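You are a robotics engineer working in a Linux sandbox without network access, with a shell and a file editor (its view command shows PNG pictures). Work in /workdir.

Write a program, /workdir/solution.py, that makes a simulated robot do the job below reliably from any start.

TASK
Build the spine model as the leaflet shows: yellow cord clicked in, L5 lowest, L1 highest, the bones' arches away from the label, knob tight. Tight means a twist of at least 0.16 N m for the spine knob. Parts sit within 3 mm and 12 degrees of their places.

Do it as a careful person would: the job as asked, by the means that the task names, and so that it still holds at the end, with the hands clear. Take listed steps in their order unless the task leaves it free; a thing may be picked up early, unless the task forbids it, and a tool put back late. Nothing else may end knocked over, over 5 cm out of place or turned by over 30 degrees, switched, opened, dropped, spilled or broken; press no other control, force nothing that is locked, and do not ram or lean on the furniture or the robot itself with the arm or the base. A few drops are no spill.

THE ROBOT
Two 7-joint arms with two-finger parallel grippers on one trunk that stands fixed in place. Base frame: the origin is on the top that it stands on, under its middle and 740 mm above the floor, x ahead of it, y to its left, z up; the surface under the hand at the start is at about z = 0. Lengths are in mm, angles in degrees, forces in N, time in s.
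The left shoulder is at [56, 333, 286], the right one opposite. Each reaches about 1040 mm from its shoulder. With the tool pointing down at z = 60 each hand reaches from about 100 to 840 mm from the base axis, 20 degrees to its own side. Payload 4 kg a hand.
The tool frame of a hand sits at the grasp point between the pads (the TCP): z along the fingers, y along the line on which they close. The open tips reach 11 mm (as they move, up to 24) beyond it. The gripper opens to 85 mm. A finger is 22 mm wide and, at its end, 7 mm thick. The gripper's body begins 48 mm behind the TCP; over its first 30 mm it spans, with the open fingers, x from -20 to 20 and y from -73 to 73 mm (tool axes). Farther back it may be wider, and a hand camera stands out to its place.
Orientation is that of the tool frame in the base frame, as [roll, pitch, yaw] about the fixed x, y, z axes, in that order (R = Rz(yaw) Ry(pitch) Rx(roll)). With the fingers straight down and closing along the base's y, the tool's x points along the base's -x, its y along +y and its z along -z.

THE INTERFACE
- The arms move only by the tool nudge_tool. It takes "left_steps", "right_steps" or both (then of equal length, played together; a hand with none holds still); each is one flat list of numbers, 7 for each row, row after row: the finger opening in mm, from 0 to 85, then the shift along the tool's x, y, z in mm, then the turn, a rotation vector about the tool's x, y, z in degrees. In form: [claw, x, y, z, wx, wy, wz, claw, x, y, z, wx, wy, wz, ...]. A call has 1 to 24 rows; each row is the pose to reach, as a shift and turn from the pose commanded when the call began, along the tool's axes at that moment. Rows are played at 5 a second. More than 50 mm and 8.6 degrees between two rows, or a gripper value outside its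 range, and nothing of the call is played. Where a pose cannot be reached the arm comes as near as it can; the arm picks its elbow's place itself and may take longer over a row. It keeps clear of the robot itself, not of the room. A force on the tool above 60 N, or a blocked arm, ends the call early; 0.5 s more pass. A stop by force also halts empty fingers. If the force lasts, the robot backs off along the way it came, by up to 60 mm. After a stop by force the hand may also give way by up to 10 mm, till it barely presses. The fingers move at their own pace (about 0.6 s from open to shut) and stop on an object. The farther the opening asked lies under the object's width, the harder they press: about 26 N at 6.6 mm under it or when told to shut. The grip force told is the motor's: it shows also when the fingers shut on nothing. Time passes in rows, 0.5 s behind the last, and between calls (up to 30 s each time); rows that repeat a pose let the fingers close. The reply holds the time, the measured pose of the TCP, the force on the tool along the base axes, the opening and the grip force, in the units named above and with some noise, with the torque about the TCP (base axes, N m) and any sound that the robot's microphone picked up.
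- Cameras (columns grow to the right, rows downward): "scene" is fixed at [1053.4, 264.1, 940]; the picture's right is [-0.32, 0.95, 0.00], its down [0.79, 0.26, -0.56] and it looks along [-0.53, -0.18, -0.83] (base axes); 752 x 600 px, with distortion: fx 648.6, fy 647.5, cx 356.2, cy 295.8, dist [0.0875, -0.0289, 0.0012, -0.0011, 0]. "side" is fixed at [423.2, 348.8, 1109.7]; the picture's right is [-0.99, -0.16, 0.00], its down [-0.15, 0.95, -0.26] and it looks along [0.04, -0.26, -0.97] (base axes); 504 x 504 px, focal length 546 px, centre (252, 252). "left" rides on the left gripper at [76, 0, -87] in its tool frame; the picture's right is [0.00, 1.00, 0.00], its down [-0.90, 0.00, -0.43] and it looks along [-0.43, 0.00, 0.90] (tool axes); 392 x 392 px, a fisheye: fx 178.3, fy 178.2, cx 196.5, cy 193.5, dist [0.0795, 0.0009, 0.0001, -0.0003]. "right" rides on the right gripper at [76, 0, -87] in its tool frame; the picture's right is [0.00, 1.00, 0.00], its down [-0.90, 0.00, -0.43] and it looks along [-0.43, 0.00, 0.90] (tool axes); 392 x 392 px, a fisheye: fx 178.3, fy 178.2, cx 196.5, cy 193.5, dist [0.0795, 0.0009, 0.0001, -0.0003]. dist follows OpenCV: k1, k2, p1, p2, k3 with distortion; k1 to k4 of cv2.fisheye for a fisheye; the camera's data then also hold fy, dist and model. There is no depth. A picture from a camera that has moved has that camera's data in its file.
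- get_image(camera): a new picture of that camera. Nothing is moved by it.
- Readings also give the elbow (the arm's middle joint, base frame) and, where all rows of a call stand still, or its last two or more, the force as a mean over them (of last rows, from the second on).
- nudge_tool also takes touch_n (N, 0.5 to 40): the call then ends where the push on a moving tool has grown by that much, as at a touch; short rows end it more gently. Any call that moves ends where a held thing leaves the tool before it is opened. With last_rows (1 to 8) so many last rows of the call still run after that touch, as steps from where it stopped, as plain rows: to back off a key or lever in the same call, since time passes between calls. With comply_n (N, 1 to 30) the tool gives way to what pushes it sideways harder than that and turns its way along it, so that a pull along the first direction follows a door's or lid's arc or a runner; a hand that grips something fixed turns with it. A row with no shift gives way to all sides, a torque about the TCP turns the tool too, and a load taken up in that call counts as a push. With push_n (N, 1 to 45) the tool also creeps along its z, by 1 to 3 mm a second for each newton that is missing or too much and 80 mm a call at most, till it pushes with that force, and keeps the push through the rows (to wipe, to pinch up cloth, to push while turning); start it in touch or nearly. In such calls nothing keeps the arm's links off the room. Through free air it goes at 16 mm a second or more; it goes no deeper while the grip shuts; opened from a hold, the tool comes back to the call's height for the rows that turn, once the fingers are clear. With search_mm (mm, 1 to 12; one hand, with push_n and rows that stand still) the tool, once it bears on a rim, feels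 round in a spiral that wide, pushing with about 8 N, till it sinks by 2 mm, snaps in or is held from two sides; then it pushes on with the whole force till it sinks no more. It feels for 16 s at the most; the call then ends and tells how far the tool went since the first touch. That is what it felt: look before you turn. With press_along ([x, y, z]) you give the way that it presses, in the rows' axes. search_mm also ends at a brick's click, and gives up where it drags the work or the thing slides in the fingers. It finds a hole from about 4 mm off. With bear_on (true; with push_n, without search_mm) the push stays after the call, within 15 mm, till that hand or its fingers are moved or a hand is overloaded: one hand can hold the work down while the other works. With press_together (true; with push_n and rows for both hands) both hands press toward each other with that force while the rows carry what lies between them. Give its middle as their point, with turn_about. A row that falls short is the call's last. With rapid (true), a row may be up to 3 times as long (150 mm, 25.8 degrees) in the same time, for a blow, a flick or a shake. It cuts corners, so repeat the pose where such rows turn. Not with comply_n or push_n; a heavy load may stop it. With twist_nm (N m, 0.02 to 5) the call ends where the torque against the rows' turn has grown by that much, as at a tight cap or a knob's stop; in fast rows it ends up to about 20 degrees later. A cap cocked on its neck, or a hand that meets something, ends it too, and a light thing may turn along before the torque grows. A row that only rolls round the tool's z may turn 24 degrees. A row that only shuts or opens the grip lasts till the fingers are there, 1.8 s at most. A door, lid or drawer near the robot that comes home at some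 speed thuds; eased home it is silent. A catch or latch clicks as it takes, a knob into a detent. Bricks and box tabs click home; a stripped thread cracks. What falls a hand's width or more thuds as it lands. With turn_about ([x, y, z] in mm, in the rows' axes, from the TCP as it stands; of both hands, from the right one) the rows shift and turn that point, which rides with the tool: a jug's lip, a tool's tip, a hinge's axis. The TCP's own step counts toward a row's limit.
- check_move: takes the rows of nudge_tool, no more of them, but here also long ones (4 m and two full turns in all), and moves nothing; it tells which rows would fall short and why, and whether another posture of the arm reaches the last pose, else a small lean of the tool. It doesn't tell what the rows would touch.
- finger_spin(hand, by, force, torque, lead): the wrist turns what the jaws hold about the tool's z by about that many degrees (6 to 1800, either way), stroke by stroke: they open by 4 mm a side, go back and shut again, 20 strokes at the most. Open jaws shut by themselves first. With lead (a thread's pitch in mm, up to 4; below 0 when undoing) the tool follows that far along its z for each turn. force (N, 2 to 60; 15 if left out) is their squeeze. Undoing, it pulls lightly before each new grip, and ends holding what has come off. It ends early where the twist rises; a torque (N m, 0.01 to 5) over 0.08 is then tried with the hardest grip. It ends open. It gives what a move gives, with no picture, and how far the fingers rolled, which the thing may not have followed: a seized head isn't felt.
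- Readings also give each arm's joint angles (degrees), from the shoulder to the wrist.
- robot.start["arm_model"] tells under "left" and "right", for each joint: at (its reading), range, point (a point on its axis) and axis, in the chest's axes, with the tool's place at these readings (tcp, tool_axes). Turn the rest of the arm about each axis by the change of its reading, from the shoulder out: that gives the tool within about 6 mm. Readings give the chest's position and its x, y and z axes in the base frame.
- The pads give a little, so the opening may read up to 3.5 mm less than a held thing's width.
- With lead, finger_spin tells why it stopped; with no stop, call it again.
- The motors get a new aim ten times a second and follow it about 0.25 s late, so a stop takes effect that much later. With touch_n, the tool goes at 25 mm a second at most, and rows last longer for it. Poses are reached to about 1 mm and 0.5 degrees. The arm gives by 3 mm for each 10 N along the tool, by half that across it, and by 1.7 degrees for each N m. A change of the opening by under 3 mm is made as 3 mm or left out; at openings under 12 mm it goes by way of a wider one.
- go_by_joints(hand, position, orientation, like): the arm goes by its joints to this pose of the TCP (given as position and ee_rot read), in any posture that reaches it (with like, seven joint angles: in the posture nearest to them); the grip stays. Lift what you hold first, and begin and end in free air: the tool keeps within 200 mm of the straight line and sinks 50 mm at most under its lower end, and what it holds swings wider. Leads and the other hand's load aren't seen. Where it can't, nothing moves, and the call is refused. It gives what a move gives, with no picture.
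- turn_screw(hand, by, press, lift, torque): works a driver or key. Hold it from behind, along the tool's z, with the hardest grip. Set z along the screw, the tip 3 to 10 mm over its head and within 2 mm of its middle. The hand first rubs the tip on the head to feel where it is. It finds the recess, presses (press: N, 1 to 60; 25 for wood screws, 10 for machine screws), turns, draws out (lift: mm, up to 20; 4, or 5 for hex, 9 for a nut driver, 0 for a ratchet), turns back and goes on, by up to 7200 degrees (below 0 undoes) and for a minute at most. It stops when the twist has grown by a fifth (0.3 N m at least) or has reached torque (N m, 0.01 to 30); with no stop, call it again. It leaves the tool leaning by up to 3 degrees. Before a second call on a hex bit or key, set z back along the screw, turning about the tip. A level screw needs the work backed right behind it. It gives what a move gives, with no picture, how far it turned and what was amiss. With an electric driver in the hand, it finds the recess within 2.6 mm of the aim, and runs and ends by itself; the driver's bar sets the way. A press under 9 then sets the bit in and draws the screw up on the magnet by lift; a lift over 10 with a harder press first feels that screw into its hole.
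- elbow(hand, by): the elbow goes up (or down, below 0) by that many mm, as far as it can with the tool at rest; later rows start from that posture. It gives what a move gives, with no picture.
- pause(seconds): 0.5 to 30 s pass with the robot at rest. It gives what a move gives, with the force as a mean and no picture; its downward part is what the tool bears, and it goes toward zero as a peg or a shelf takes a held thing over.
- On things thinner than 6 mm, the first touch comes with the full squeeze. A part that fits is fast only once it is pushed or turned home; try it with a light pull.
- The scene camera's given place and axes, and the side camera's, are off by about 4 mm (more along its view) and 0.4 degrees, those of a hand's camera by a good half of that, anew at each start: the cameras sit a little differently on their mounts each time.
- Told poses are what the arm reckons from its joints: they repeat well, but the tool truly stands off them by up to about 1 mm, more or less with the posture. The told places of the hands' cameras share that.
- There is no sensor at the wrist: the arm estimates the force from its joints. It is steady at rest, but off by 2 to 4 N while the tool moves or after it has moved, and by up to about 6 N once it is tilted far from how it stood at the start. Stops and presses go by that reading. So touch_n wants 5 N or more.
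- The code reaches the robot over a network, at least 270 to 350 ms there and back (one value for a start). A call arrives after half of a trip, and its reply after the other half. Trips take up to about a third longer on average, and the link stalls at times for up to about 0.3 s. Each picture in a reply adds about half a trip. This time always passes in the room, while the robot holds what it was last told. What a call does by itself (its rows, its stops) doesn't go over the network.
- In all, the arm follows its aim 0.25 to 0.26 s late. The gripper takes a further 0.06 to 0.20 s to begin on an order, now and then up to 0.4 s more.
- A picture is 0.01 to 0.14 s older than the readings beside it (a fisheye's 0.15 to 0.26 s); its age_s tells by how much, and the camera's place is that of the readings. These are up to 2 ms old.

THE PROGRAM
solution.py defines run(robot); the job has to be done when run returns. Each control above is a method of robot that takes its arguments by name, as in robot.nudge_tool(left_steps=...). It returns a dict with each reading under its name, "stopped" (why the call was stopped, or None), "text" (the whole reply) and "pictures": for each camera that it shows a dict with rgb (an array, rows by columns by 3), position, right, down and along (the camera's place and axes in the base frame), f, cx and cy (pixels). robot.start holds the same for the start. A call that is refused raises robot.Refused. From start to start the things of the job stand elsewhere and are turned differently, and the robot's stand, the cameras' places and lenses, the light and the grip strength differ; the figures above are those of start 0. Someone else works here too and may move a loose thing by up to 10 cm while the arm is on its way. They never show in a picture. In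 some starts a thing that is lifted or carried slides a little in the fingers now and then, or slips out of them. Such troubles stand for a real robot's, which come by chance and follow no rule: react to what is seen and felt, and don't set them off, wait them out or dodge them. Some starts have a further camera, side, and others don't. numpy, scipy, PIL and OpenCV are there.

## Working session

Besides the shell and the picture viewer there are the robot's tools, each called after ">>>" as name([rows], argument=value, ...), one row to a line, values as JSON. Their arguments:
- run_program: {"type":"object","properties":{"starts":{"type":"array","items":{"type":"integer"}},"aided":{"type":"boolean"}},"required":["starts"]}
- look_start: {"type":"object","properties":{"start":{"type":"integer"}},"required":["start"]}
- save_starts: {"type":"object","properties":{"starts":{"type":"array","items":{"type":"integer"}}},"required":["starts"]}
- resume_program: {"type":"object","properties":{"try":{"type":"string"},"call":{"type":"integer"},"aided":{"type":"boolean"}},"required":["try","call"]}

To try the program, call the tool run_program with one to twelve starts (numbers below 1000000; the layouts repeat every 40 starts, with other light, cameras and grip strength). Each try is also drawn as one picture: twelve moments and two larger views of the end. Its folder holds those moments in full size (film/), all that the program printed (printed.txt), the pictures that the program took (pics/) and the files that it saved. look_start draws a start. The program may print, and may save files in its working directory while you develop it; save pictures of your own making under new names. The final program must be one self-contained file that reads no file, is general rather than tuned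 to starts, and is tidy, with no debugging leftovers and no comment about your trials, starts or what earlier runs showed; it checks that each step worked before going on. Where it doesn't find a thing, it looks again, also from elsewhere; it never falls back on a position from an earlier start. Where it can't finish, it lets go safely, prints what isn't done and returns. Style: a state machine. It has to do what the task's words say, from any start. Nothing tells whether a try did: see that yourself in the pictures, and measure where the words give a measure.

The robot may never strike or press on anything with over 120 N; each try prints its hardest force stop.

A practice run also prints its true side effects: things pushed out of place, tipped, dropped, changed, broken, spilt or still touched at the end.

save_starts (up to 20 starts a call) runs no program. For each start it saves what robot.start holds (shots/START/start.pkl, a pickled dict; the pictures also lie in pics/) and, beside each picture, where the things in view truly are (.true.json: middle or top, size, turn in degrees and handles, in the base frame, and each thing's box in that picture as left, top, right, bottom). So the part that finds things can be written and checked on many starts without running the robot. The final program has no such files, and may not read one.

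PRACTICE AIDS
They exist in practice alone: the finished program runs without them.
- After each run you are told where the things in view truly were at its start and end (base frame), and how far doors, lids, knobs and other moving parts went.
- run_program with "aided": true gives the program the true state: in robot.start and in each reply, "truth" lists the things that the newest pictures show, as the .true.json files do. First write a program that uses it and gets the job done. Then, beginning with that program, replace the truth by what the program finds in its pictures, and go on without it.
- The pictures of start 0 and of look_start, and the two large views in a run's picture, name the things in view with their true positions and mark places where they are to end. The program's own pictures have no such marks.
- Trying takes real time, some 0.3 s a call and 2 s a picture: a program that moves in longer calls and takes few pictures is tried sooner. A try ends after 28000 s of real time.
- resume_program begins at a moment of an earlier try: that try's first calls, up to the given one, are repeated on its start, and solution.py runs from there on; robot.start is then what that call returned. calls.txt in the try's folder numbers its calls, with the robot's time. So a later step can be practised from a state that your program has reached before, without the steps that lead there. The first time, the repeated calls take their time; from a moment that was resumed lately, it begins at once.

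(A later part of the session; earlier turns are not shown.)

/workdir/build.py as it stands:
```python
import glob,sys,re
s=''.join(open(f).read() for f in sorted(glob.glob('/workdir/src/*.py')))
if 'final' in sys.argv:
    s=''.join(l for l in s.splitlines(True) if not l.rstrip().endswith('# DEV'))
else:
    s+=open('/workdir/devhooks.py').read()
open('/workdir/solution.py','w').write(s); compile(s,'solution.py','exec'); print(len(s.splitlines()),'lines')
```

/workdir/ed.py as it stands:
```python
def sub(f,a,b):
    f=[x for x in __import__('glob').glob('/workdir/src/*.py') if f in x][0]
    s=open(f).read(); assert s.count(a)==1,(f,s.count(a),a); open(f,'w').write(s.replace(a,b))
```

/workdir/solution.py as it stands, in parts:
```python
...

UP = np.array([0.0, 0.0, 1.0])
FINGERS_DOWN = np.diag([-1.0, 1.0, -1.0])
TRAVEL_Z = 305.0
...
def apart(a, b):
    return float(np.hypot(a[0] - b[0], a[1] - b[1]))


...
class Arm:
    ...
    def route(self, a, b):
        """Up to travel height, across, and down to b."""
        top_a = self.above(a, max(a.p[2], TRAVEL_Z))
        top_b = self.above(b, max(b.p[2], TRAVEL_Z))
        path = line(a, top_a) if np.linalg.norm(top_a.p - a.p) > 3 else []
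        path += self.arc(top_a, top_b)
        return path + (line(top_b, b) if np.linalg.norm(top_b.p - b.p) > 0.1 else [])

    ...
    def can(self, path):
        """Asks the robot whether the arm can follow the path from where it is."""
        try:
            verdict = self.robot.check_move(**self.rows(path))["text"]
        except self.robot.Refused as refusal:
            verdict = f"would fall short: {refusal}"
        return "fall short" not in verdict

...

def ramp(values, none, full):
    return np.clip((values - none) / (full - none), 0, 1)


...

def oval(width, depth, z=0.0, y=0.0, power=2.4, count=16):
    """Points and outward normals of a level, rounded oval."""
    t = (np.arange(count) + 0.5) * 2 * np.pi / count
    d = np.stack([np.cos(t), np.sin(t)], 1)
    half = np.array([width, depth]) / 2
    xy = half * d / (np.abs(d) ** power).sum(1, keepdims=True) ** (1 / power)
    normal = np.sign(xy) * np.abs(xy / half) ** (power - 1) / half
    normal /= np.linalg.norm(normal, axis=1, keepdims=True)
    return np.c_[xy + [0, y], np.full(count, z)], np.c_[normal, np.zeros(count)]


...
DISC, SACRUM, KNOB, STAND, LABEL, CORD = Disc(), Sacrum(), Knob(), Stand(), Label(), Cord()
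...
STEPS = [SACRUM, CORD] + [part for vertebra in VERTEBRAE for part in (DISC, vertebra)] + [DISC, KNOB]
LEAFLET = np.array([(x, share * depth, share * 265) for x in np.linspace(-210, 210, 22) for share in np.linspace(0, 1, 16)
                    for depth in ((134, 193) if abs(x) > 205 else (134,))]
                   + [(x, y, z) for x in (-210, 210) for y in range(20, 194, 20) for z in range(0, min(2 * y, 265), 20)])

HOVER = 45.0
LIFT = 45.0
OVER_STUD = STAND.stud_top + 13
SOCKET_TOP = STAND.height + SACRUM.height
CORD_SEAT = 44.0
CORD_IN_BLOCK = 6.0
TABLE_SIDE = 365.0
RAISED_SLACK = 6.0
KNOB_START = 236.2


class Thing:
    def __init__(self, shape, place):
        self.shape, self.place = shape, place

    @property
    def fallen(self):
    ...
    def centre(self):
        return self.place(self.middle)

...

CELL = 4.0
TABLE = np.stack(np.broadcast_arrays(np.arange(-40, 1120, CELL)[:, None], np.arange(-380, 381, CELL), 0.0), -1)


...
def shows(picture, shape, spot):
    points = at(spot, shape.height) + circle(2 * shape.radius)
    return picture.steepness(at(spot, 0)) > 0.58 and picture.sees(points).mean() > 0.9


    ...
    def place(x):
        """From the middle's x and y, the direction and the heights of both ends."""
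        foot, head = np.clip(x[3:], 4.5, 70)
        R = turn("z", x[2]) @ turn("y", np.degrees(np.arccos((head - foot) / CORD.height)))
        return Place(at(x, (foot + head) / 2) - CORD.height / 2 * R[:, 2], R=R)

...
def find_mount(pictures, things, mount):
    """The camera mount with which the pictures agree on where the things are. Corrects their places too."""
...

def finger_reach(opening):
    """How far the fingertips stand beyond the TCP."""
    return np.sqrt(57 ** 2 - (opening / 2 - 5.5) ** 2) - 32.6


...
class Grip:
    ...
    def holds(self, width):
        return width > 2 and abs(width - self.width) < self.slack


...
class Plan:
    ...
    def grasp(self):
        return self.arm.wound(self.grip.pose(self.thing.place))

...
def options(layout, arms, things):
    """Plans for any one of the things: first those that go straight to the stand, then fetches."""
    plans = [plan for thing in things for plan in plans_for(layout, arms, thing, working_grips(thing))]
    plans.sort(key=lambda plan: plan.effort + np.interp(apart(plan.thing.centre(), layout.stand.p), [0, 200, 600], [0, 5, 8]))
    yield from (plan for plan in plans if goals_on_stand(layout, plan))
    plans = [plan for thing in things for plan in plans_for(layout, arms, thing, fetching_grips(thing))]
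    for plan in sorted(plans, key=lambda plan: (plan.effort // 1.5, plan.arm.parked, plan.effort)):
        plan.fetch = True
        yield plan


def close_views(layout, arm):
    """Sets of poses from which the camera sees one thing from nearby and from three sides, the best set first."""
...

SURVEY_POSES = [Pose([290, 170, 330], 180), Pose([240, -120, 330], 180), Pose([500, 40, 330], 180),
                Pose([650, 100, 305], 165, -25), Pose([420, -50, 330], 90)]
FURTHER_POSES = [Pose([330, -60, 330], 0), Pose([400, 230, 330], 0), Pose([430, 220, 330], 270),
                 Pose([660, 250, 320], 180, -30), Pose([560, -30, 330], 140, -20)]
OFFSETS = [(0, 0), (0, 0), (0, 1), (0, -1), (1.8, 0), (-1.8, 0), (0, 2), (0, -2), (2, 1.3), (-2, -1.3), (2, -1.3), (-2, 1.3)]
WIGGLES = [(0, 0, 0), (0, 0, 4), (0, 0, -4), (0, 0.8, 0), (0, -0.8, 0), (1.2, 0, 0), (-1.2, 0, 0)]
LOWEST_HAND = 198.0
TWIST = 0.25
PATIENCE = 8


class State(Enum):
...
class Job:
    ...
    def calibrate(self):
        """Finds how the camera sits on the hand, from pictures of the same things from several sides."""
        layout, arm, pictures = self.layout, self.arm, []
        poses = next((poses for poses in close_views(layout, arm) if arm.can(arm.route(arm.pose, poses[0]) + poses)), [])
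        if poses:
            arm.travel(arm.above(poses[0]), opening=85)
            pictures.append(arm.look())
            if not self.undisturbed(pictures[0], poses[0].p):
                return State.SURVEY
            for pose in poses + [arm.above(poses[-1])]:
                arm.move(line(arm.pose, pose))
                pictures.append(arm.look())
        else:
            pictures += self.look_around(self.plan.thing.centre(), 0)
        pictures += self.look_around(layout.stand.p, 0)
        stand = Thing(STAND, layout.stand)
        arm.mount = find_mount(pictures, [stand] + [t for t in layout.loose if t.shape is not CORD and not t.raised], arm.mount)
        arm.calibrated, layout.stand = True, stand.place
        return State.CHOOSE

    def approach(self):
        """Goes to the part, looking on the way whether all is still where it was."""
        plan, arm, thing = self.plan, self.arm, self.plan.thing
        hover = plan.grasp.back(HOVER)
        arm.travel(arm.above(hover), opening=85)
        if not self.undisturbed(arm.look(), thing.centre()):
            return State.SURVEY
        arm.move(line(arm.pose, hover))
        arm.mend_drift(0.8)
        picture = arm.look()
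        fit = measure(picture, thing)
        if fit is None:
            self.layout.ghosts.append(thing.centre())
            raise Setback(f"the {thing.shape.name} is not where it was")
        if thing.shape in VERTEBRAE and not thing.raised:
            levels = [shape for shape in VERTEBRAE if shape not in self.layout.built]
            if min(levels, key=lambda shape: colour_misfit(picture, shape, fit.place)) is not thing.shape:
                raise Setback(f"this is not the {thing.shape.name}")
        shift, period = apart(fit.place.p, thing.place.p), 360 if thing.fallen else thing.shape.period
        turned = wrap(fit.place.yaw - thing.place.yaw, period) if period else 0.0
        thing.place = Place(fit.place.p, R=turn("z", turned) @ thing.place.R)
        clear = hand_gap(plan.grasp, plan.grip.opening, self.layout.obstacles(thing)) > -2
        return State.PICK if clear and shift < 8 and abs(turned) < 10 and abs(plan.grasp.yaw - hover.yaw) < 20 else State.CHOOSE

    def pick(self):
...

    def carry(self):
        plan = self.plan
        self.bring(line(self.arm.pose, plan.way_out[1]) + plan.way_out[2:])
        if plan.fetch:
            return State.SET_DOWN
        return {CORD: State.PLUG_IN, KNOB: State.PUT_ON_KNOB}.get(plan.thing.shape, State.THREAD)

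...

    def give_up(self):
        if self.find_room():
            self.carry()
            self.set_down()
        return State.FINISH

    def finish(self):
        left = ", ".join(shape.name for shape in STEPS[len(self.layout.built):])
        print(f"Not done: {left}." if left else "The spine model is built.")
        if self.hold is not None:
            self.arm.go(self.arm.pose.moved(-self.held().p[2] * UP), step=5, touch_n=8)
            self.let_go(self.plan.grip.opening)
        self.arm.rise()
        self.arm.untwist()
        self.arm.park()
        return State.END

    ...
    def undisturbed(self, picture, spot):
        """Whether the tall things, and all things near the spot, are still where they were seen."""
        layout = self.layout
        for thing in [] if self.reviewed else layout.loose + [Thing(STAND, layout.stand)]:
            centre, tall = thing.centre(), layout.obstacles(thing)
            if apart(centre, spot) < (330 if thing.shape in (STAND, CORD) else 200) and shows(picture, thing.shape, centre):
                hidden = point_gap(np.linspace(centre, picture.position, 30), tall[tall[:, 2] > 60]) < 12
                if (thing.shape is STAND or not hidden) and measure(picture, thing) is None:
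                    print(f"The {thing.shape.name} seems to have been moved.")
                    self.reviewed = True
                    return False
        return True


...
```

```bash
cd /workdir; python - <<'E'
from ed import sub
sub('measures', '''LEAFLET = np.array([(x, share * depth, share * 265) for x in np.linspace(-210, 210, 22) for share in np.linspace(0, 1, 16)
                    for depth in ((134, 193) if abs(x) > 205 else (134,))]
                   + [(x, y, z) for x in (-210, 210) for y in range(20, 194, 20) for z in range(0, min(2 * y, 265), 20)])

HOVER = 45.0
LIFT = 45.0
OVER_STUD = STAND.stud_top + 13
SOCKET_TOP = STAND.height + SACRUM.height
CORD_SEAT = 44.0
CORD_IN_BLOCK = 6.0
TABLE_SIDE = 365.0
RAISED_SLACK = 6.0
KNOB_START = 236.2


class Thing:
''', '''LEAFLET = np.array(
    [(x, share * depth, share * 265) for x in np.linspace(-210, 210, 22) for share in np.linspace(0, 1, 16)
     for depth in ((134, 193) if abs(x) > 205 else (134,))]
    + [(x, y, z) for x in (-210, 210) for y in range(20, 194, 20) for z in range(0, min(2 * y, 265), 20)])

HOVER = 45.0                # from the near look to the grasp
LIFT = 45.0                 # a carried part's height over the table
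OVER_STUD = STAND.stud_top + 13
SOCKET_TOP = STAND.height + SACRUM.height
CORD_SEAT = 44.0            # the cord's foot once it has snapped in
CORD_IN_BLOCK = 6.0         # the cord's foot in its block
TABLE_SIDE = 365.0
RAISED_SLACK = 6.0          # how unsure the height is of a part that lies on something
KNOB_START = 236.2          # the knob's underside where its thread begins to take


class Thing:
    """A shape at a place."""

''')
sub('plan', '''    plans.sort(key=lambda plan: plan.effort + np.interp(apart(plan.thing.centre(), layout.stand.p), [0, 200, 600], [0, 5, 8]))
''', '''    plans.sort(key=lambda plan: plan.effort
               + np.interp(apart(plan.thing.centre(), layout.stand.p), [0, 200, 600], [0, 5, 8]))
''')
sub('job', '''OFFSETS = [(0, 0), (0, 0), (0, 1), (0, -1), (1.8, 0), (-1.8, 0), (0, 2), (0, -2), (2, 1.3), (-2, -1.3), (2, -1.3), (-2, 1.3)]
''', '''OFFSETS = [(0, 0), (0, 0), (0, 1), (0, -1), (1.8, 0), (-1.8, 0), (0, 2), (0, -2),
           (2, 1.3), (-2, -1.3), (2, -1.3), (-2, 1.3)]
''')
sub('job', '''LOWEST_HAND = 198.0
TWIST = 0.25
PATIENCE = 8
''', '''LOWEST_HAND = 198.0         # any lower, and the stud meets the gripper's body
TWIST = 0.25                # N m: well over tight, and short of turning the stand
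PATIENCE = 8                # setbacks allowed for one part
''')
sub('job', '''        poses = next((poses for poses in close_views(layout, arm) if arm.can(arm.route(arm.pose, poses[0]) + poses)), [])
''', '''        poses = next((views for views in close_views(layout, arm)
                      if arm.can(arm.route(arm.pose, views[0]) + views)), [])
''')
sub('job', '''        arm.mount = find_mount(pictures, [stand] + [t for t in layout.loose if t.shape is not CORD and not t.raised], arm.mount)
''', '''        marks = [thing for thing in layout.loose if thing.shape is not CORD and not thing.raised]
        arm.mount = find_mount(pictures, [stand] + marks, arm.mount)
''')
sub('job', '''        return State.PICK if clear and shift < 8 and abs(turned) < 10 and abs(plan.grasp.yaw - hover.yaw) < 20 else State.CHOOSE
''', '''        as_planned = shift < 8 and abs(turned) < 10 and abs(plan.grasp.yaw - hover.yaw) < 20
        return State.PICK if clear and as_planned else State.CHOOSE
''')
sub('job', '''            if apart(centre, spot) < (330 if thing.shape in (STAND, CORD) else 200) and shows(picture, thing.shape, centre):
''', '''            near = apart(centre, spot) < (330 if thing.shape in (STAND, CORD) else 200)
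            if near and shows(picture, thing.shape, centre):
''')
sub('job', '''    def carry(self):
''', '''    def carry(self):
        """Takes the held part along the planned way."""
''')
sub('job', '''    def give_up(self):
''', '''    def give_up(self):
        """Sets down what the hand still holds."""
''')
sub('job', '''    def finish(self):
''', '''    def finish(self):
        """Tells what is left undone and takes the hand away."""
''')
sub('motion', '''UP = np.array([0.0, 0.0, 1.0])
''', '''# Moving the arms. Lengths are in mm and angles in degrees, in the base frame.

UP = np.array([0.0, 0.0, 1.0])
''')
sub('picture', '''

def ramp(values''', '''

# Pictures, and fitting outlines to them

def ramp(values''')
sub('shapes', '''

def oval(width''', '''

# The things of the job

def oval(width''')
sub('find', '''

CELL = 4.0''', '''

# Finding the things

CELL = 4.0''')
sub('plan', '''

def finger_reach(opening):''', '''

# Planning grips and ways

def finger_reach(opening):''')
sub('job', '''

SURVEY_POSES = [''', '''

# The job

SURVEY_POSES = [''')
E
python build.py final; awk 'length>120{print FILENAME":"FNR": "length": "$0}' solution.py; grep -n "note(\|open(\|DEV" solution.py; python build.py
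```

```text
1799 lines
1887 lines
```

>>> run_program(starts=[83,89,95,96,97,98,99,100,101,102,103,104])

```text
start 83: the program ran to its end; ended at 1009 s after 398 calls; force stops 0; side effects: none; picture: runs/031_start83/film.png
truly, at the start (base frame, mm): spine stand middle [340.0, -75.0, 121.0], turned 99.0 degrees; sacrum middle [300.0, 208.0, 18.0], turned 8.0 degrees; spinal disc middle [135.0, -241.0, 5.0], turned 52.0 degrees; vertebra middle [714.0, 184.0, 15.0], turned -51.0 degrees; spinal disc middle [152.0, 212.0, 5.0], turned -92.0 degrees; vertebra middle [549.0, 17.0, 15.0], turned -23.0 degrees; spinal disc middle [425.0, 183.0, 5.0], turned 113.0 degrees; vertebra middle [532.0, 193.0, 15.0], turned -132.0 degrees; spinal disc middle [76.0, 120.0, 5.0], turned -139.0 degrees; vertebra middle [494.0, -113.0, 15.0], turned 94.0 degrees; spinal disc middle [51.0, -222.0, 5.0], turned -137.0 degrees; vertebra middle [802.0, 42.0, 15.0], turned -16.0 degrees; spinal disc middle [371.0, 91.0, 5.0], turned -9.0 degrees; yellow nerve cord middle [155.0, 28.0, 96.0], turned -69.0 degrees; spine knob middle [235.0, 20.0, 8.0], turned 88.0 degrees; leaflet middle [632.0, -277.0, 133.0], turned -179.0 degrees
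truly, at the end (base frame, mm): spine stand middle [340.0, -75.0, 121.0], turned 99.0 degrees; sacrum middle [329.0, -77.0, 38.0], turned 99.0 degrees; spinal disc middle [340.0, -75.0, 225.0], turned 99.0 degrees; vertebra middle [315.0, -79.0, 80.0], turned 99.0 degrees; spinal disc middle [340.0, -75.0, 159.0], turned -81.0 degrees; vertebra middle [316.0, -80.0, 113.0], turned 101.0 degrees; spinal disc middle [340.0, -75.0, 93.0], turned 103.0 degrees; vertebra middle [315.0, -80.0, 146.0], turned 101.0 degrees; spinal disc middle [340.0, -75.0, 126.0], turned 101.0 degrees; vertebra middle [315.0, -79.0, 179.0], turned 99.0 degrees; spinal disc middle [340.0, -75.0, 192.0], turned 100.0 degrees; vertebra middle [315.0, -79.0, 212.0], turned 99.0 degrees; spinal disc middle [340.0, -75.0, 61.0], turned 99.0 degrees; yellow nerve cord middle [312.0, -80.0, 134.0], turned -59.0 degrees; spine knob middle [340.0, -75.0, 238.0], turned -145.0 degrees; muscle stimulator middle [195.0, -790.0, 37.0], turned 0.0 degrees
The spine model is built.

start 89: the program ran to its end; ended at 1280 s after 656 calls; force stops 0; side effects: none; picture: runs/031_start89/film.png
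truly, at the start (base frame, mm): spine stand middle [239.0, 213.0, 121.0], turned 22.0 degrees; sacrum middle [515.0, -51.0, 18.0], turned 3.0 degrees; spinal disc middle [398.0, 87.0, 5.0], turned 81.0 degrees; vertebra middle [796.0, 201.0, 15.0], turned -59.0 degrees; spinal disc middle [443.0, 175.0, 5.0], turned -153.0 degrees; vertebra middle [761.0, -11.0, 15.0], turned -162.0 degrees; spinal disc middle [228.0, -223.0, 5.0], turned 70.0 degrees; vertebra middle [499.0, 60.0, 15.0], turned 63.0 degrees; spinal disc middle [661.0, 116.0, 5.0], turned -4.0 degrees; vertebra middle [629.0, -99.0, 15.0], turned 172.0 degrees; spinal disc middle [422.0, -111.0, 5.0], turned 124.0 degrees; vertebra middle [903.0, 57.0, 15.0], turned -169.0 degrees; spinal disc middle [225.0, -9.0, 5.0], turned -103.0 degrees; yellow nerve cord middle [305.0, 49.0, 96.0], turned -72.0 degrees; spine knob middle [252.0, -71.0, 8.0], turned 13.0 degrees; leaflet middle [651.0, -267.0, 133.0], turned 179.0 degrees
truly, at the end (base frame, mm): spine stand middle [239.0, 213.0, 121.0], turned 22.0 degrees; sacrum middle [235.0, 223.0, 38.0], turned 21.0 degrees; spinal disc middle [240.0, 213.0, 61.0], turned 23.0 degrees; vertebra middle [230.0, 236.0, 80.0], turned 23.0 degrees; spinal disc middle [240.0, 213.0, 93.0], turned -160.0 degrees; vertebra middle [230.0, 236.0, 113.0], turned 23.0 degrees; spinal disc middle [240.0, 213.0, 192.0], turned 23.0 degrees; vertebra middle [230.0, 237.0, 146.0], turned 22.0 degrees; spinal disc middle [240.0, 213.0, 225.0], turned -158.0 degrees; vertebra middle [230.0, 237.0, 179.0], turned 22.0 degrees; spinal disc middle [240.0, 213.0, 159.0], turned 25.0 degrees; vertebra middle [231.0, 238.0, 212.0], turned 20.0 degrees; spinal disc middle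 [240.0, 214.0, 126.0], turned -157.0 degrees; yellow nerve cord middle [229.0, 239.0, 134.0], turned -139.0 degrees; spine knob middle [239.0, 213.0, 238.0], turned -100.0 degrees; muscle stimulator middle [295.0, -790.0, 37.0], turned 0.0 degrees
Setback in choose: the L5 is out of reach.
The spine model is built.

start 95: the program ran to its end; ended at 1146 s after 467 calls; force stops 0; side effects: none; picture: runs/031_start95/film.png
truly, at the start (base frame, mm): spine stand middle [437.0, 22.0, 121.0], turned 176.0 degrees; sacrum middle [247.0, 264.0, 18.0], turned -172.0 degrees; spinal disc middle [443.0, 181.0, 5.0], turned -104.0 degrees; vertebra middle [733.0, 78.0, 15.0], turned 83.0 degrees; spinal disc middle [190.0, 82.0, 5.0], turned 126.0 degrees; vertebra middle [742.0, -50.0, 15.0], turned -132.0 degrees; spinal disc middle [474.0, -93.0, 5.0], turned 37.0 degrees; vertebra middle [607.0, 104.0, 15.0], turned 173.0 degrees; spinal disc middle [241.0, -192.0, 5.0], turned 26.0 degrees; vertebra middle [597.0, -39.0, 15.0], turned -68.0 degrees; spinal disc middle [302.0, 144.0, 5.0], turned 172.0 degrees; vertebra middle [875.0, 115.0, 15.0], turned -81.0 degrees; spinal disc middle [319.0, -60.0, 5.0], turned 87.0 degrees; yellow nerve cord middle [164.0, -39.0, 96.0], turned -115.0 degrees; spine knob middle [240.0, 12.0, 8.0], turned -49.0 degrees; leaflet middle [699.0, -283.0, 133.0], turned -179.0 degrees
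truly, at the end (base frame, mm): spine stand middle [437.0, 22.0, 121.0], turned 176.0 degrees; sacrum middle [436.0, 11.0, 38.0], turned 175.0 degrees; spinal disc middle [436.0, 22.0, 126.0], turned -4.0 degrees; vertebra middle [434.0, -2.0, 80.0], turned 176.0 degrees; spinal disc middle [436.0, 23.0, 192.0], turned 176.0 degrees; vertebra middle [437.0, -3.0, 113.0], turned -178.0 degrees; spinal disc middle [437.0, 22.0, 61.0], turned 175.0 degrees; vertebra middle [434.0, -3.0, 146.0], turned 174.0 degrees; spinal disc middle [436.0, 22.0, 225.0], turned 177.0 degrees; vertebra middle [435.0, -3.0, 179.0], turned 176.0 degrees; spinal disc middle [436.0, 22.0, 159.0], turned -3.0 degrees; vertebra middle [435.0, -3.0, 212.0], turned 176.0 degrees; spinal disc middle [436.0, 23.0, 93.0], turned 176.0 degrees; yellow nerve cord middle [435.0, -6.0, 134.0], turned -29.0 degrees; spine knob middle [437.0, 22.0, 238.0], turned 94.0 degrees; muscle stimulator middle [245.0, -790.0, 37.0], turned 0.0 degrees
Setback in thread: the disc has slipped from the fingers.
Setback in check: the disc is not in its place.
Setback in pick: the L3 has slipped from the fingers.
The spine model is built.

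start 96: the program ran to its end; ended at 1039 s after 404 calls; force stops 0; side effects: none; picture: runs/031_start96/film.png
truly, at the start (base frame, mm): spine stand middle [427.0, 0.0, 121.0], turned 179.0 degrees; sacrum middle [87.0, 213.0, 18.0], turned 177.0 degrees; spinal disc middle [172.0, 193.0, 5.0], turned -78.0 degrees; vertebra middle [519.0, 200.0, 15.0], turned 36.0 degrees; spinal disc middle [107.0, -114.0, 5.0], turned -97.0 degrees; vertebra middle [619.0, -88.0, 15.0], turned 151.0 degrees; spinal disc middle [289.0, -174.0, 5.0], turned 139.0 degrees; vertebra middle [683.0, 177.0, 15.0], turned -14.0 degrees; spinal disc middle [304.0, 45.0, 5.0], turned 77.0 degrees; vertebra middle [588.0, 55.0, 15.0], turned -3.0 degrees; spinal disc middle [407.0, -173.0, 5.0], turned 48.0 degrees; vertebra middle [880.0, 19.0, 15.0], turned -163.0 degrees; spinal disc middle [396.0, 153.0, 5.0], turned -56.0 degrees; yellow nerve cord middle [201.0, -172.0, 96.0], turned -59.0 degrees; spine knob middle [122.0, 7.0, 8.0], turned -81.0 degrees; cord block middle [201.0, -172.0, 16.0], turned -149.0 degrees
truly, at the end (base frame, mm): spine stand middle [426.0, 0.0, 121.0], turned 179.0 degrees; sacrum middle [426.0, -11.0, 38.0], turned 179.0 degrees; spinal disc middle [426.0, 0.0, 225.0], turned -1.0 degrees; vertebra middle [427.0, -25.0, 80.0], turned -177.0 degrees; spinal disc middle [426.0, 0.0, 192.0], turned -2.0 degrees; vertebra middle [426.0, -26.0, 113.0], turned 179.0 degrees; spinal disc middle [426.0, -1.0, 159.0], turned -2.0 degrees; vertebra middle [425.0, -26.0, 146.0], turned 176.0 degrees; spinal disc middle [426.0, 0.0, 61.0], turned -177.0 degrees; vertebra middle [426.0, -26.0, 179.0], turned 179.0 degrees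; spinal disc middle [426.0, -1.0, 126.0], turned 179.0 degrees; vertebra middle [426.0, -26.0, 212.0], turned 179.0 degrees; spinal disc middle [426.0, 0.0, 93.0], turned 1.0 degrees; yellow nerve cord middle [426.0, -28.0, 134.0], turned 30.0 degrees; spine knob middle [426.0, 0.0, 238.0], turned -38.0 degrees; muscle stimulator middle [245.0, -790.0, 37.0], turned 0.0 degrees
Setback in approach: the L4 is not where it was.
The spine model is built.

start 97: the program ran to its end; ended at 1013 s after 406 calls; force stops 0; side effects: none; picture: runs/031_start97/film.png
truly, at the start (base frame, mm): spine stand middle [394.0, 31.0, 121.0], turned -179.0 degrees; sacrum middle [364.0, -240.0, 18.0], turned -145.0 degrees; spinal disc middle [451.0, -138.0, 5.0], turned 49.0 degrees; vertebra middle [702.0, 53.0, 15.0], turned -44.0 degrees; spinal disc middle [116.0, 205.0, 5.0], turned 162.0 degrees; vertebra middle [722.0, -100.0, 15.0], turned 109.0 degrees; spinal disc middle [217.0, 77.0, 5.0], turned 2.0 degrees; vertebra middle [448.0, 198.0, 15.0], turned 9.0 degrees; spinal disc middle [569.0, 7.0, 5.0], turned 43.0 degrees; vertebra middle [574.0, 151.0, 15.0], turned 4.0 degrees; spinal disc middle [384.0, -118.0, 5.0], turned -81.0 degrees; vertebra middle [782.0, 193.0, 15.0], turned 20.0 degrees; spinal disc middle [138.0, 20.0, 5.0], turned -41.0 degrees; yellow nerve cord middle [264.0, -114.0, 96.0], turned -75.0 degrees; spine knob middle [105.0, -119.0, 8.0], turned 45.0 degrees; cord block middle [264.0, -114.0, 16.0], turned -165.0 degrees
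truly, at the end (base frame, mm): spine stand middle [422.0, -16.0, 121.0], turned 173.0 degrees; sacrum middle [420.0, -27.0, 38.0], turned 169.0 degrees; spinal disc middle [422.0, -16.0, 61.0], turned 171.0 degrees; vertebra middle [420.0, -41.0, 80.0], turned 176.0 degrees; spinal disc middle [422.0, -16.0, 192.0], turned -7.0 degrees; vertebra middle [418.0, -41.0, 113.0], turned 172.0 degrees; spinal disc middle [422.0, -16.0, 126.0], turned -8.0 degrees; vertebra middle [420.0, -41.0, 146.0], turned 175.0 degrees; spinal disc middle [422.0, -16.0, 93.0], turned 176.0 degrees; vertebra middle [419.0, -41.0, 179.0], turned 173.0 degrees; spinal disc middle [422.0, -16.0, 225.0], turned -7.0 degrees; vertebra middle [419.0, -41.0, 212.0], turned 173.0 degrees; spinal disc middle [422.0, -16.0, 159.0], turned -8.0 degrees; yellow nerve cord middle [416.0, -43.0, 134.0], turned 9.0 degrees; spine knob middle [422.0, -16.0, 238.0], turned -179.0 degrees; muscle stimulator middle [245.0, -790.0, 37.0], turned 0.0 degrees
The stand seems to have been moved.
The spine model is built.

start 98: the program ran to its end; ended at 1009 s after 386 calls; force stops 0; side effects: none; picture: runs/031_start98/film.png
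truly, at the start (base frame, mm): spine stand middle [455.0, 11.0, 121.0], turned -161.0 degrees; sacrum middle [469.0, 237.0, 18.0], turned -95.0 degrees; spinal disc middle [288.0, -26.0, 5.0], turned 139.0 degrees; vertebra middle [859.0, 242.0, 15.0], turned -81.0 degrees; spinal disc middle [170.0, 53.0, 5.0], turned -71.0 degrees; vertebra middle [800.0, -5.0, 15.0], turned -8.0 degrees; spinal disc middle [261.0, 174.0, 5.0], turned -39.0 degrees; vertebra middle [636.0, 218.0, 15.0], turned 12.0 degrees; spinal disc middle [580.0, 96.0, 5.0], turned -146.0 degrees; vertebra middle [612.0, -59.0, 15.0], turned -54.0 degrees; spinal disc middle [402.0, 197.0, 5.0], turned 83.0 degrees; vertebra middle [946.0, 10.0, 15.0], turned 56.0 degrees; spinal disc middle [254.0, 75.0, 5.0], turned 167.0 degrees; yellow nerve cord middle [253.0, -113.0, 96.0], turned -99.0 degrees; spine knob middle [334.0, -139.0, 8.0], turned 4.0 degrees; cord block middle [253.0, -113.0, 16.0], turned 171.0 degrees
truly, at the end (base frame, mm): spine stand middle [465.0, 78.0, 121.0], turned -151.0 degrees; sacrum middle [470.0, 69.0, 38.0], turned -151.0 degrees; spinal disc middle [465.0, 78.0, 93.0], turned -151.0 degrees; vertebra middle [477.0, 56.0, 80.0], turned -151.0 degrees; spinal disc middle [465.0, 79.0, 192.0], turned 29.0 degrees; vertebra middle [477.0, 56.0, 113.0], turned -151.0 degrees; spinal disc middle [465.0, 78.0, 159.0], turned 29.0 degrees; vertebra middle [477.0, 56.0, 146.0], turned -151.0 degrees; spinal disc middle [465.0, 78.0, 225.0], turned 29.0 degrees; vertebra middle [477.0, 56.0, 179.0], turned -151.0 degrees; spinal disc middle [465.0, 79.0, 61.0], turned -151.0 degrees; vertebra middle [477.0, 56.0, 212.0], turned -151.0 degrees; spinal disc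 middle [465.0, 78.0, 126.0], turned -151.0 degrees; yellow nerve cord middle [479.0, 54.0, 134.0], turned 20.0 degrees; spine knob middle [465.0, 78.0, 238.0], turned 152.0 degrees; muscle stimulator middle [295.0, -790.0, 37.0], turned 0.0 degrees
The stand seems to have been moved.
The spine model is built.

start 99: the program ran to its end; ended at 1343 s after 553 calls; force stops 0; side effects: none; picture: runs/031_start99/film.png
truly, at the start (base frame, mm): spine stand middle [442.0, 39.0, 121.0], turned 175.0 degrees; sacrum middle [274.0, 180.0, 18.0], turned 77.0 degrees; spinal disc middle [545.0, 209.0, 5.0], turned -23.0 degrees; vertebra middle [712.0, 155.0, 15.0], turned 154.0 degrees; spinal disc middle [292.0, 43.0, 5.0], turned -6.0 degrees; vertebra middle [682.0, -12.0, 15.0], turned -3.0 degrees; spinal disc middle [92.0, 6.0, 5.0], turned -63.0 degrees; vertebra middle [570.0, 32.0, 15.0], turned -179.0 degrees; spinal disc middle [382.0, -194.0, 5.0], turned 100.0 degrees; vertebra middle [503.0, -92.0, 15.0], turned 174.0 degrees; spinal disc middle [199.0, -185.0, 5.0], turned -82.0 degrees; vertebra middle [909.0, 87.0, 15.0], turned 115.0 degrees; spinal disc middle [439.0, 208.0, 5.0], turned 67.0 degrees; yellow nerve cord middle [145.0, -82.0, 96.0], turned -94.0 degrees; spine knob middle [173.0, 2.0, 8.0], turned 72.0 degrees; leaflet middle [729.0, -279.0, 133.0], turned 176.0 degrees
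truly, at the end (base frame, mm): spine stand middle [442.0, 39.0, 121.0], turned 175.0 degrees; sacrum middle [441.0, 28.0, 38.0], turned 176.0 degrees; spinal disc middle [442.0, 39.0, 159.0], turned -6.0 degrees; vertebra middle [438.0, 15.0, 80.0], turned 170.0 degrees; spinal disc middle [442.0, 39.0, 61.0], turned 178.0 degrees; vertebra middle [440.0, 14.0, 113.0], turned 176.0 degrees; spinal disc middle [442.0, 39.0, 225.0], turned -5.0 degrees; vertebra middle [439.0, 14.0, 146.0], turned 175.0 degrees; spinal disc middle [442.0, 39.0, 126.0], turned 175.0 degrees; vertebra middle [441.0, 14.0, 179.0], turned 177.0 degrees; spinal disc middle [442.0, 39.0, 192.0], turned -5.0 degrees; vertebra middle [440.0, 13.0, 212.0], turned 175.0 degrees; spinal disc middle [442.0, 39.0, 93.0], turned 174.0 degrees; yellow nerve cord middle [440.0, 11.0, 134.0], turned -11.0 degrees; spine knob middle [442.0, 39.0, 238.0], turned 178.0 degrees; muscle stimulator middle [245.0, -790.0, 37.0], turned 0.0 degrees
Setback in carry: the disc has slipped from the fingers.
Setback in carry: the L3 has slipped from the fingers.
The disc seems to have been moved.
Setback in approach: the disc is not where it was.
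Setback in carry: the L1 has slipped from the fingers.
Setback in approach: the left arm did not get where it was sent.
The spine model is built.

start 100: the program ran to its end; ended at 1013 s after 399 calls; force stops 0; side effects: none; picture: runs/031_start100/film.png
truly, at the start (base frame, mm): spine stand middle [579.0, 5.0, 121.0], turned -11.0 degrees; sacrum middle [280.0, -27.0, 18.0], turned -169.0 degrees; spinal disc middle [222.0, 292.0, 5.0], turned -110.0 degrees; vertebra middle [535.0, 283.0, 15.0], turned 36.0 degrees; spinal disc middle [59.0, 83.0, 5.0], turned 79.0 degrees; vertebra middle [677.0, 187.0, 15.0], turned -5.0 degrees; spinal disc middle [176.0, 195.0, 5.0], turned -93.0 degrees; vertebra middle [284.0, 95.0, 15.0], turned -7.0 degrees; spinal disc middle [419.0, 194.0, 5.0], turned -122.0 degrees; vertebra middle [422.0, -68.0, 15.0], turned -5.0 degrees; spinal disc middle [438.0, 41.0, 5.0], turned -44.0 degrees; vertebra middle [818.0, -48.0, 15.0], turned -16.0 degrees; spinal disc middle [289.0, 215.0, 5.0], turned -79.0 degrees; yellow nerve cord middle [177.0, -23.0, 96.0], turned -106.0 degrees; spine knob middle [275.0, -194.0, 8.0], turned -39.0 degrees; leaflet middle [713.0, -259.0, 133.0], turned -171.0 degrees
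truly, at the end (base frame, mm): spine stand middle [579.0, 5.0, 121.0], turned -11.0 degrees; sacrum middle [581.0, 15.0, 38.0], turned -11.0 degrees; spinal disc middle [580.0, 4.0, 192.0], turned 170.0 degrees; vertebra middle [582.0, 29.0, 80.0], turned -5.0 degrees; spinal disc middle [580.0, 4.0, 225.0], turned -12.0 degrees; vertebra middle [585.0, 30.0, 113.0], turned -11.0 degrees; spinal disc middle [580.0, 4.0, 159.0], turned 168.0 degrees; vertebra middle [584.0, 30.0, 146.0], turned -10.0 degrees; spinal disc middle [579.0, 5.0, 93.0], turned 173.0 degrees; vertebra middle [585.0, 30.0, 179.0], turned -11.0 degrees; spinal disc middle [579.0, 5.0, 61.0], turned 173.0 degrees; vertebra middle [585.0, 30.0, 212.0], turned -11.0 degrees; spinal disc middle [580.0, 5.0, 126.0], turned 167.0 degrees; yellow nerve cord middle [585.0, 32.0, 134.0], turned 153.0 degrees; spine knob middle [579.0, 5.0, 238.0], turned 173.0 degrees; muscle stimulator middle [245.0, -790.0, 37.0], turned 0.0 degrees
Setback in approach: the disc is not where it was.
The spine model is built.

start 101: the program ran to its end; ended at 1037 s after 396 calls; force stops 0; side effects: none; picture: runs/031_start101/film.png
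truly, at the start (base frame, mm): spine stand middle [425.0, 12.0, 121.0], turned -159.0 degrees; sacrum middle [253.0, 44.0, 18.0], turned 46.0 degrees; spinal disc middle [394.0, 180.0, 5.0], turned -80.0 degrees; vertebra middle [705.0, 147.0, 15.0], turned -119.0 degrees; spinal disc middle [311.0, 218.0, 5.0], turned 176.0 degrees; vertebra middle [736.0, -71.0, 15.0], turned -141.0 degrees; spinal disc middle [228.0, 285.0, 5.0], turned -145.0 degrees; vertebra middle [497.0, 180.0, 15.0], turned 2.0 degrees; spinal disc middle [349.0, -233.0, 5.0], turned -41.0 degrees; vertebra middle [574.0, -121.0, 15.0], turned -164.0 degrees; spinal disc middle [464.0, -120.0, 5.0], turned -10.0 degrees; vertebra middle [878.0, 27.0, 15.0], turned -62.0 degrees; spinal disc middle [284.0, -60.0, 5.0], turned -69.0 degrees; yellow nerve cord middle [149.0, -34.0, 96.0], turned -93.0 degrees; spine knob middle [342.0, 312.0, 8.0], turned 161.0 degrees; leaflet middle [623.0, -296.0, 133.0], turned 179.0 degrees
truly, at the end (base frame, mm): spine stand middle [425.0, 12.0, 121.0], turned -160.0 degrees; sacrum middle [429.0, 2.0, 38.0], turned -160.0 degrees; spinal disc middle [425.0, 12.0, 93.0], turned 21.0 degrees; vertebra middle [433.0, -11.0, 80.0], turned -160.0 degrees; spinal disc middle [425.0, 12.0, 159.0], turned -158.0 degrees; vertebra middle [434.0, -11.0, 113.0], turned -159.0 degrees; spinal disc middle [425.0, 12.0, 192.0], turned 21.0 degrees; vertebra middle [432.0, -12.0, 146.0], turned -163.0 degrees; spinal disc middle [425.0, 12.0, 225.0], turned 20.0 degrees; vertebra middle [433.0, -12.0, 179.0], turned -161.0 degrees; spinal disc middle [425.0, 12.0, 126.0], turned 21.0 degrees; vertebra middle [434.0, -12.0, 212.0], turned -159.0 degrees;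 spinal disc middle [425.0, 12.0, 61.0], turned 21.0 degrees; yellow nerve cord middle [435.0, -14.0, 134.0], turned 18.0 degrees; spine knob middle [425.0, 12.0, 238.0], turned 21.0 degrees; muscle stimulator middle [245.0, -790.0, 37.0], turned 0.0 degrees
Setback in approach: the sacrum is not where it was.
The spine model is built.

start 102: the program ran to its end; ended at 1098 s after 438 calls; force stops 0; side effects: none; picture: runs/031_start102/film.png
truly, at the start (base frame, mm): spine stand middle [434.0, -3.0, 121.0], turned 162.0 degrees; sacrum middle [397.0, -178.0, 18.0], turned -116.0 degrees; spinal disc middle [440.0, 135.0, 5.0], turned -52.0 degrees; vertebra middle [755.0, 103.0, 15.0], turned -162.0 degrees; spinal disc middle [181.0, -211.0, 5.0], turned 57.0 degrees; vertebra middle [689.0, -107.0, 15.0], turned -91.0 degrees; spinal disc middle [152.0, 46.0, 5.0], turned 59.0 degrees; vertebra middle [608.0, 87.0, 15.0], turned 175.0 degrees; spinal disc middle [284.0, -63.0, 5.0], turned 179.0 degrees; vertebra middle [582.0, -76.0, 15.0], turned 178.0 degrees; spinal disc middle [423.0, 238.0, 5.0], turned 43.0 degrees; vertebra middle [933.0, 34.0, 15.0], turned -47.0 degrees; spinal disc middle [284.0, -116.0, 5.0], turned -178.0 degrees; yellow nerve cord middle [287.0, 28.0, 96.0], turned -61.0 degrees; spine knob middle [337.0, 141.0, 8.0], turned -108.0 degrees; leaflet middle [691.0, -274.0, 133.0], turned -176.0 degrees
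truly, at the end (base frame, mm): spine stand middle [434.0, -3.0, 121.0], turned 160.0 degrees; sacrum middle [430.0, -13.0, 38.0], turned 157.0 degrees; spinal disc middle [434.0, -3.0, 61.0], turned -20.0 degrees; vertebra middle [426.0, -27.0, 80.0], turned 161.0 degrees; spinal disc middle [434.0, -3.0, 225.0], turned 160.0 degrees; vertebra middle [423.0, -26.0, 113.0], turned 155.0 degrees; spinal disc middle [434.0, -3.0, 192.0], turned -20.0 degrees; vertebra middle [425.0, -27.0, 146.0], turned 160.0 degrees; spinal disc middle [434.0, -4.0, 93.0], turned -19.0 degrees; vertebra middle [425.0, -27.0, 179.0], turned 160.0 degrees; spinal disc middle [434.0, -3.0, 159.0], turned 160.0 degrees; vertebra middle [425.0, -27.0, 212.0], turned 159.0 degrees; spinal disc middle [434.0, -3.0, 126.0], turned -20.0 degrees; yellow nerve cord middle [424.0, -29.0, 134.0], turned 9.0 degrees; spine knob middle [434.0, -3.0, 238.0], turned 30.0 degrees; muscle stimulator middle [245.0, -790.0, 37.0], turned 0.0 degrees
Setback in pick: the L5 has slipped from the fingers.
Setback in pick: the L2 has slipped from the fingers.
The spine model is built.

start 103: the program ran to its end; ended at 1072 s after 441 calls; force stops 0; side effects: none; picture: runs/031_start103/film.png
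truly, at the start (base frame, mm): spine stand middle [444.0, -47.0, 121.0], turned 91.0 degrees; sacrum middle [80.0, -168.0, 18.0], turned 176.0 degrees; spinal disc middle [283.0, 169.0, 5.0], turned -89.0 degrees; vertebra middle [782.0, 149.0, 15.0], turned 24.0 degrees; spinal disc middle [227.0, 81.0, 5.0], turned 42.0 degrees; vertebra middle [604.0, 22.0, 15.0], turned -173.0 degrees; spinal disc middle [129.0, 91.0, 5.0], turned -174.0 degrees; vertebra middle [464.0, 144.0, 15.0], turned -83.0 degrees; spinal disc middle [382.0, 59.0, 5.0], turned -178.0 degrees; vertebra middle [605.0, -93.0, 15.0], turned 73.0 degrees; spinal disc middle [235.0, 269.0, 5.0], turned -179.0 degrees; vertebra middle [875.0, -10.0, 15.0], turned 9.0 degrees; spinal disc middle [225.0, -159.0, 5.0], turned -42.0 degrees; yellow nerve cord middle [210.0, -59.0, 96.0], turned -100.0 degrees; spine knob middle [129.0, 4.0, 8.0], turned -104.0 degrees; leaflet middle [633.0, -286.0, 133.0], turned 177.0 degrees
truly, at the end (base frame, mm): spine stand middle [444.0, -47.0, 121.0], turned 90.0 degrees; sacrum middle [433.0, -48.0, 38.0], turned 90.0 degrees; spinal disc middle [445.0, -47.0, 126.0], turned -91.0 degrees; vertebra middle [419.0, -45.0, 80.0], turned 85.0 degrees; spinal disc middle [444.0, -47.0, 93.0], turned 93.0 degrees; vertebra middle [419.0, -47.0, 113.0], turned 91.0 degrees; spinal disc middle [444.0, -47.0, 159.0], turned -91.0 degrees; vertebra middle [419.0, -47.0, 146.0], turned 89.0 degrees; spinal disc middle [444.0, -47.0, 61.0], turned 92.0 degrees; vertebra middle [419.0, -47.0, 179.0], turned 90.0 degrees; spinal disc middle [445.0, -47.0, 225.0], turned 90.0 degrees; vertebra middle [418.0, -47.0, 212.0], turned 90.0 degrees; spinal disc middle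 [444.0, -47.0, 192.0], turned -90.0 degrees; yellow nerve cord middle [416.0, -47.0, 134.0], turned -101.0 degrees; spine knob middle [444.0, -47.0, 238.0], turned -149.0 degrees; muscle stimulator middle [245.0, -790.0, 37.0], turned 0.0 degrees
Setback in carry: the disc has slipped from the fingers.
Setback in carry: the disc has slipped from the fingers.
The spine model is built.

start 104: the program ran to its end; ended at 944 s after 385 calls; force stops 0; side effects: none; picture: runs/031_start104/film.png
truly, at the start (base frame, mm): spine stand middle [596.0, 10.0, 121.0], turned 84.0 degrees; sacrum middle [345.0, 264.0, 18.0], turned 159.0 degrees; spinal disc middle [473.0, -19.0, 5.0], turned 79.0 degrees; vertebra middle [748.0, 70.0, 15.0], turned -29.0 degrees; spinal disc middle [389.0, 73.0, 5.0], turned 93.0 degrees; vertebra middle [771.0, -79.0, 15.0], turned 158.0 degrees; spinal disc middle [177.0, 94.0, 5.0], turned 170.0 degrees; vertebra middle [573.0, 205.0, 15.0], turned 120.0 degrees; spinal disc middle [413.0, 178.0, 5.0], turned 172.0 degrees; vertebra middle [452.0, -133.0, 15.0], turned 71.0 degrees; spinal disc middle [203.0, -208.0, 5.0], turned -34.0 degrees; vertebra middle [898.0, 131.0, 15.0], turned 114.0 degrees; spinal disc middle [476.0, 63.0, 5.0], turned -169.0 degrees; yellow nerve cord middle [186.0, 22.0, 96.0], turned -100.0 degrees; spine knob middle [405.0, -11.0, 8.0], turned 80.0 degrees; leaflet middle [754.0, -281.0, 133.0], turned -175.0 degrees
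truly, at the end (base frame, mm): spine stand middle [596.0, 10.0, 121.0], turned 84.0 degrees; sacrum middle [584.0, 11.0, 38.0], turned 84.0 degrees; spinal disc middle [596.0, 10.0, 61.0], turned -100.0 degrees; vertebra middle [571.0, 12.0, 80.0], turned 85.0 degrees; spinal disc middle [596.0, 10.0, 126.0], turned 85.0 degrees; vertebra middle [571.0, 13.0, 113.0], turned 83.0 degrees; spinal disc middle [596.0, 10.0, 192.0], turned -96.0 degrees; vertebra middle [570.0, 12.0, 146.0], turned 85.0 degrees; spinal disc middle [596.0, 10.0, 159.0], turned 85.0 degrees; vertebra middle [570.0, 12.0, 179.0], turned 84.0 degrees; spinal disc middle [596.0, 9.0, 225.0], turned -97.0 degrees; vertebra middle [570.0, 12.0, 212.0], turned 84.0 degrees; spinal disc middle [596.0, 10.0, 93.0], turned 80.0 degrees; yellow nerve cord middle [568.0, 12.0, 134.0], turned -107.0 degrees; spine knob middle [596.0, 10.0, 238.0], turned -129.0 degrees; muscle stimulator middle [295.0, -790.0, 37.0], turned 0.0 degrees
Setback in pick: the grip on the disc is 0.0 mm wide.
The spine model is built.
```

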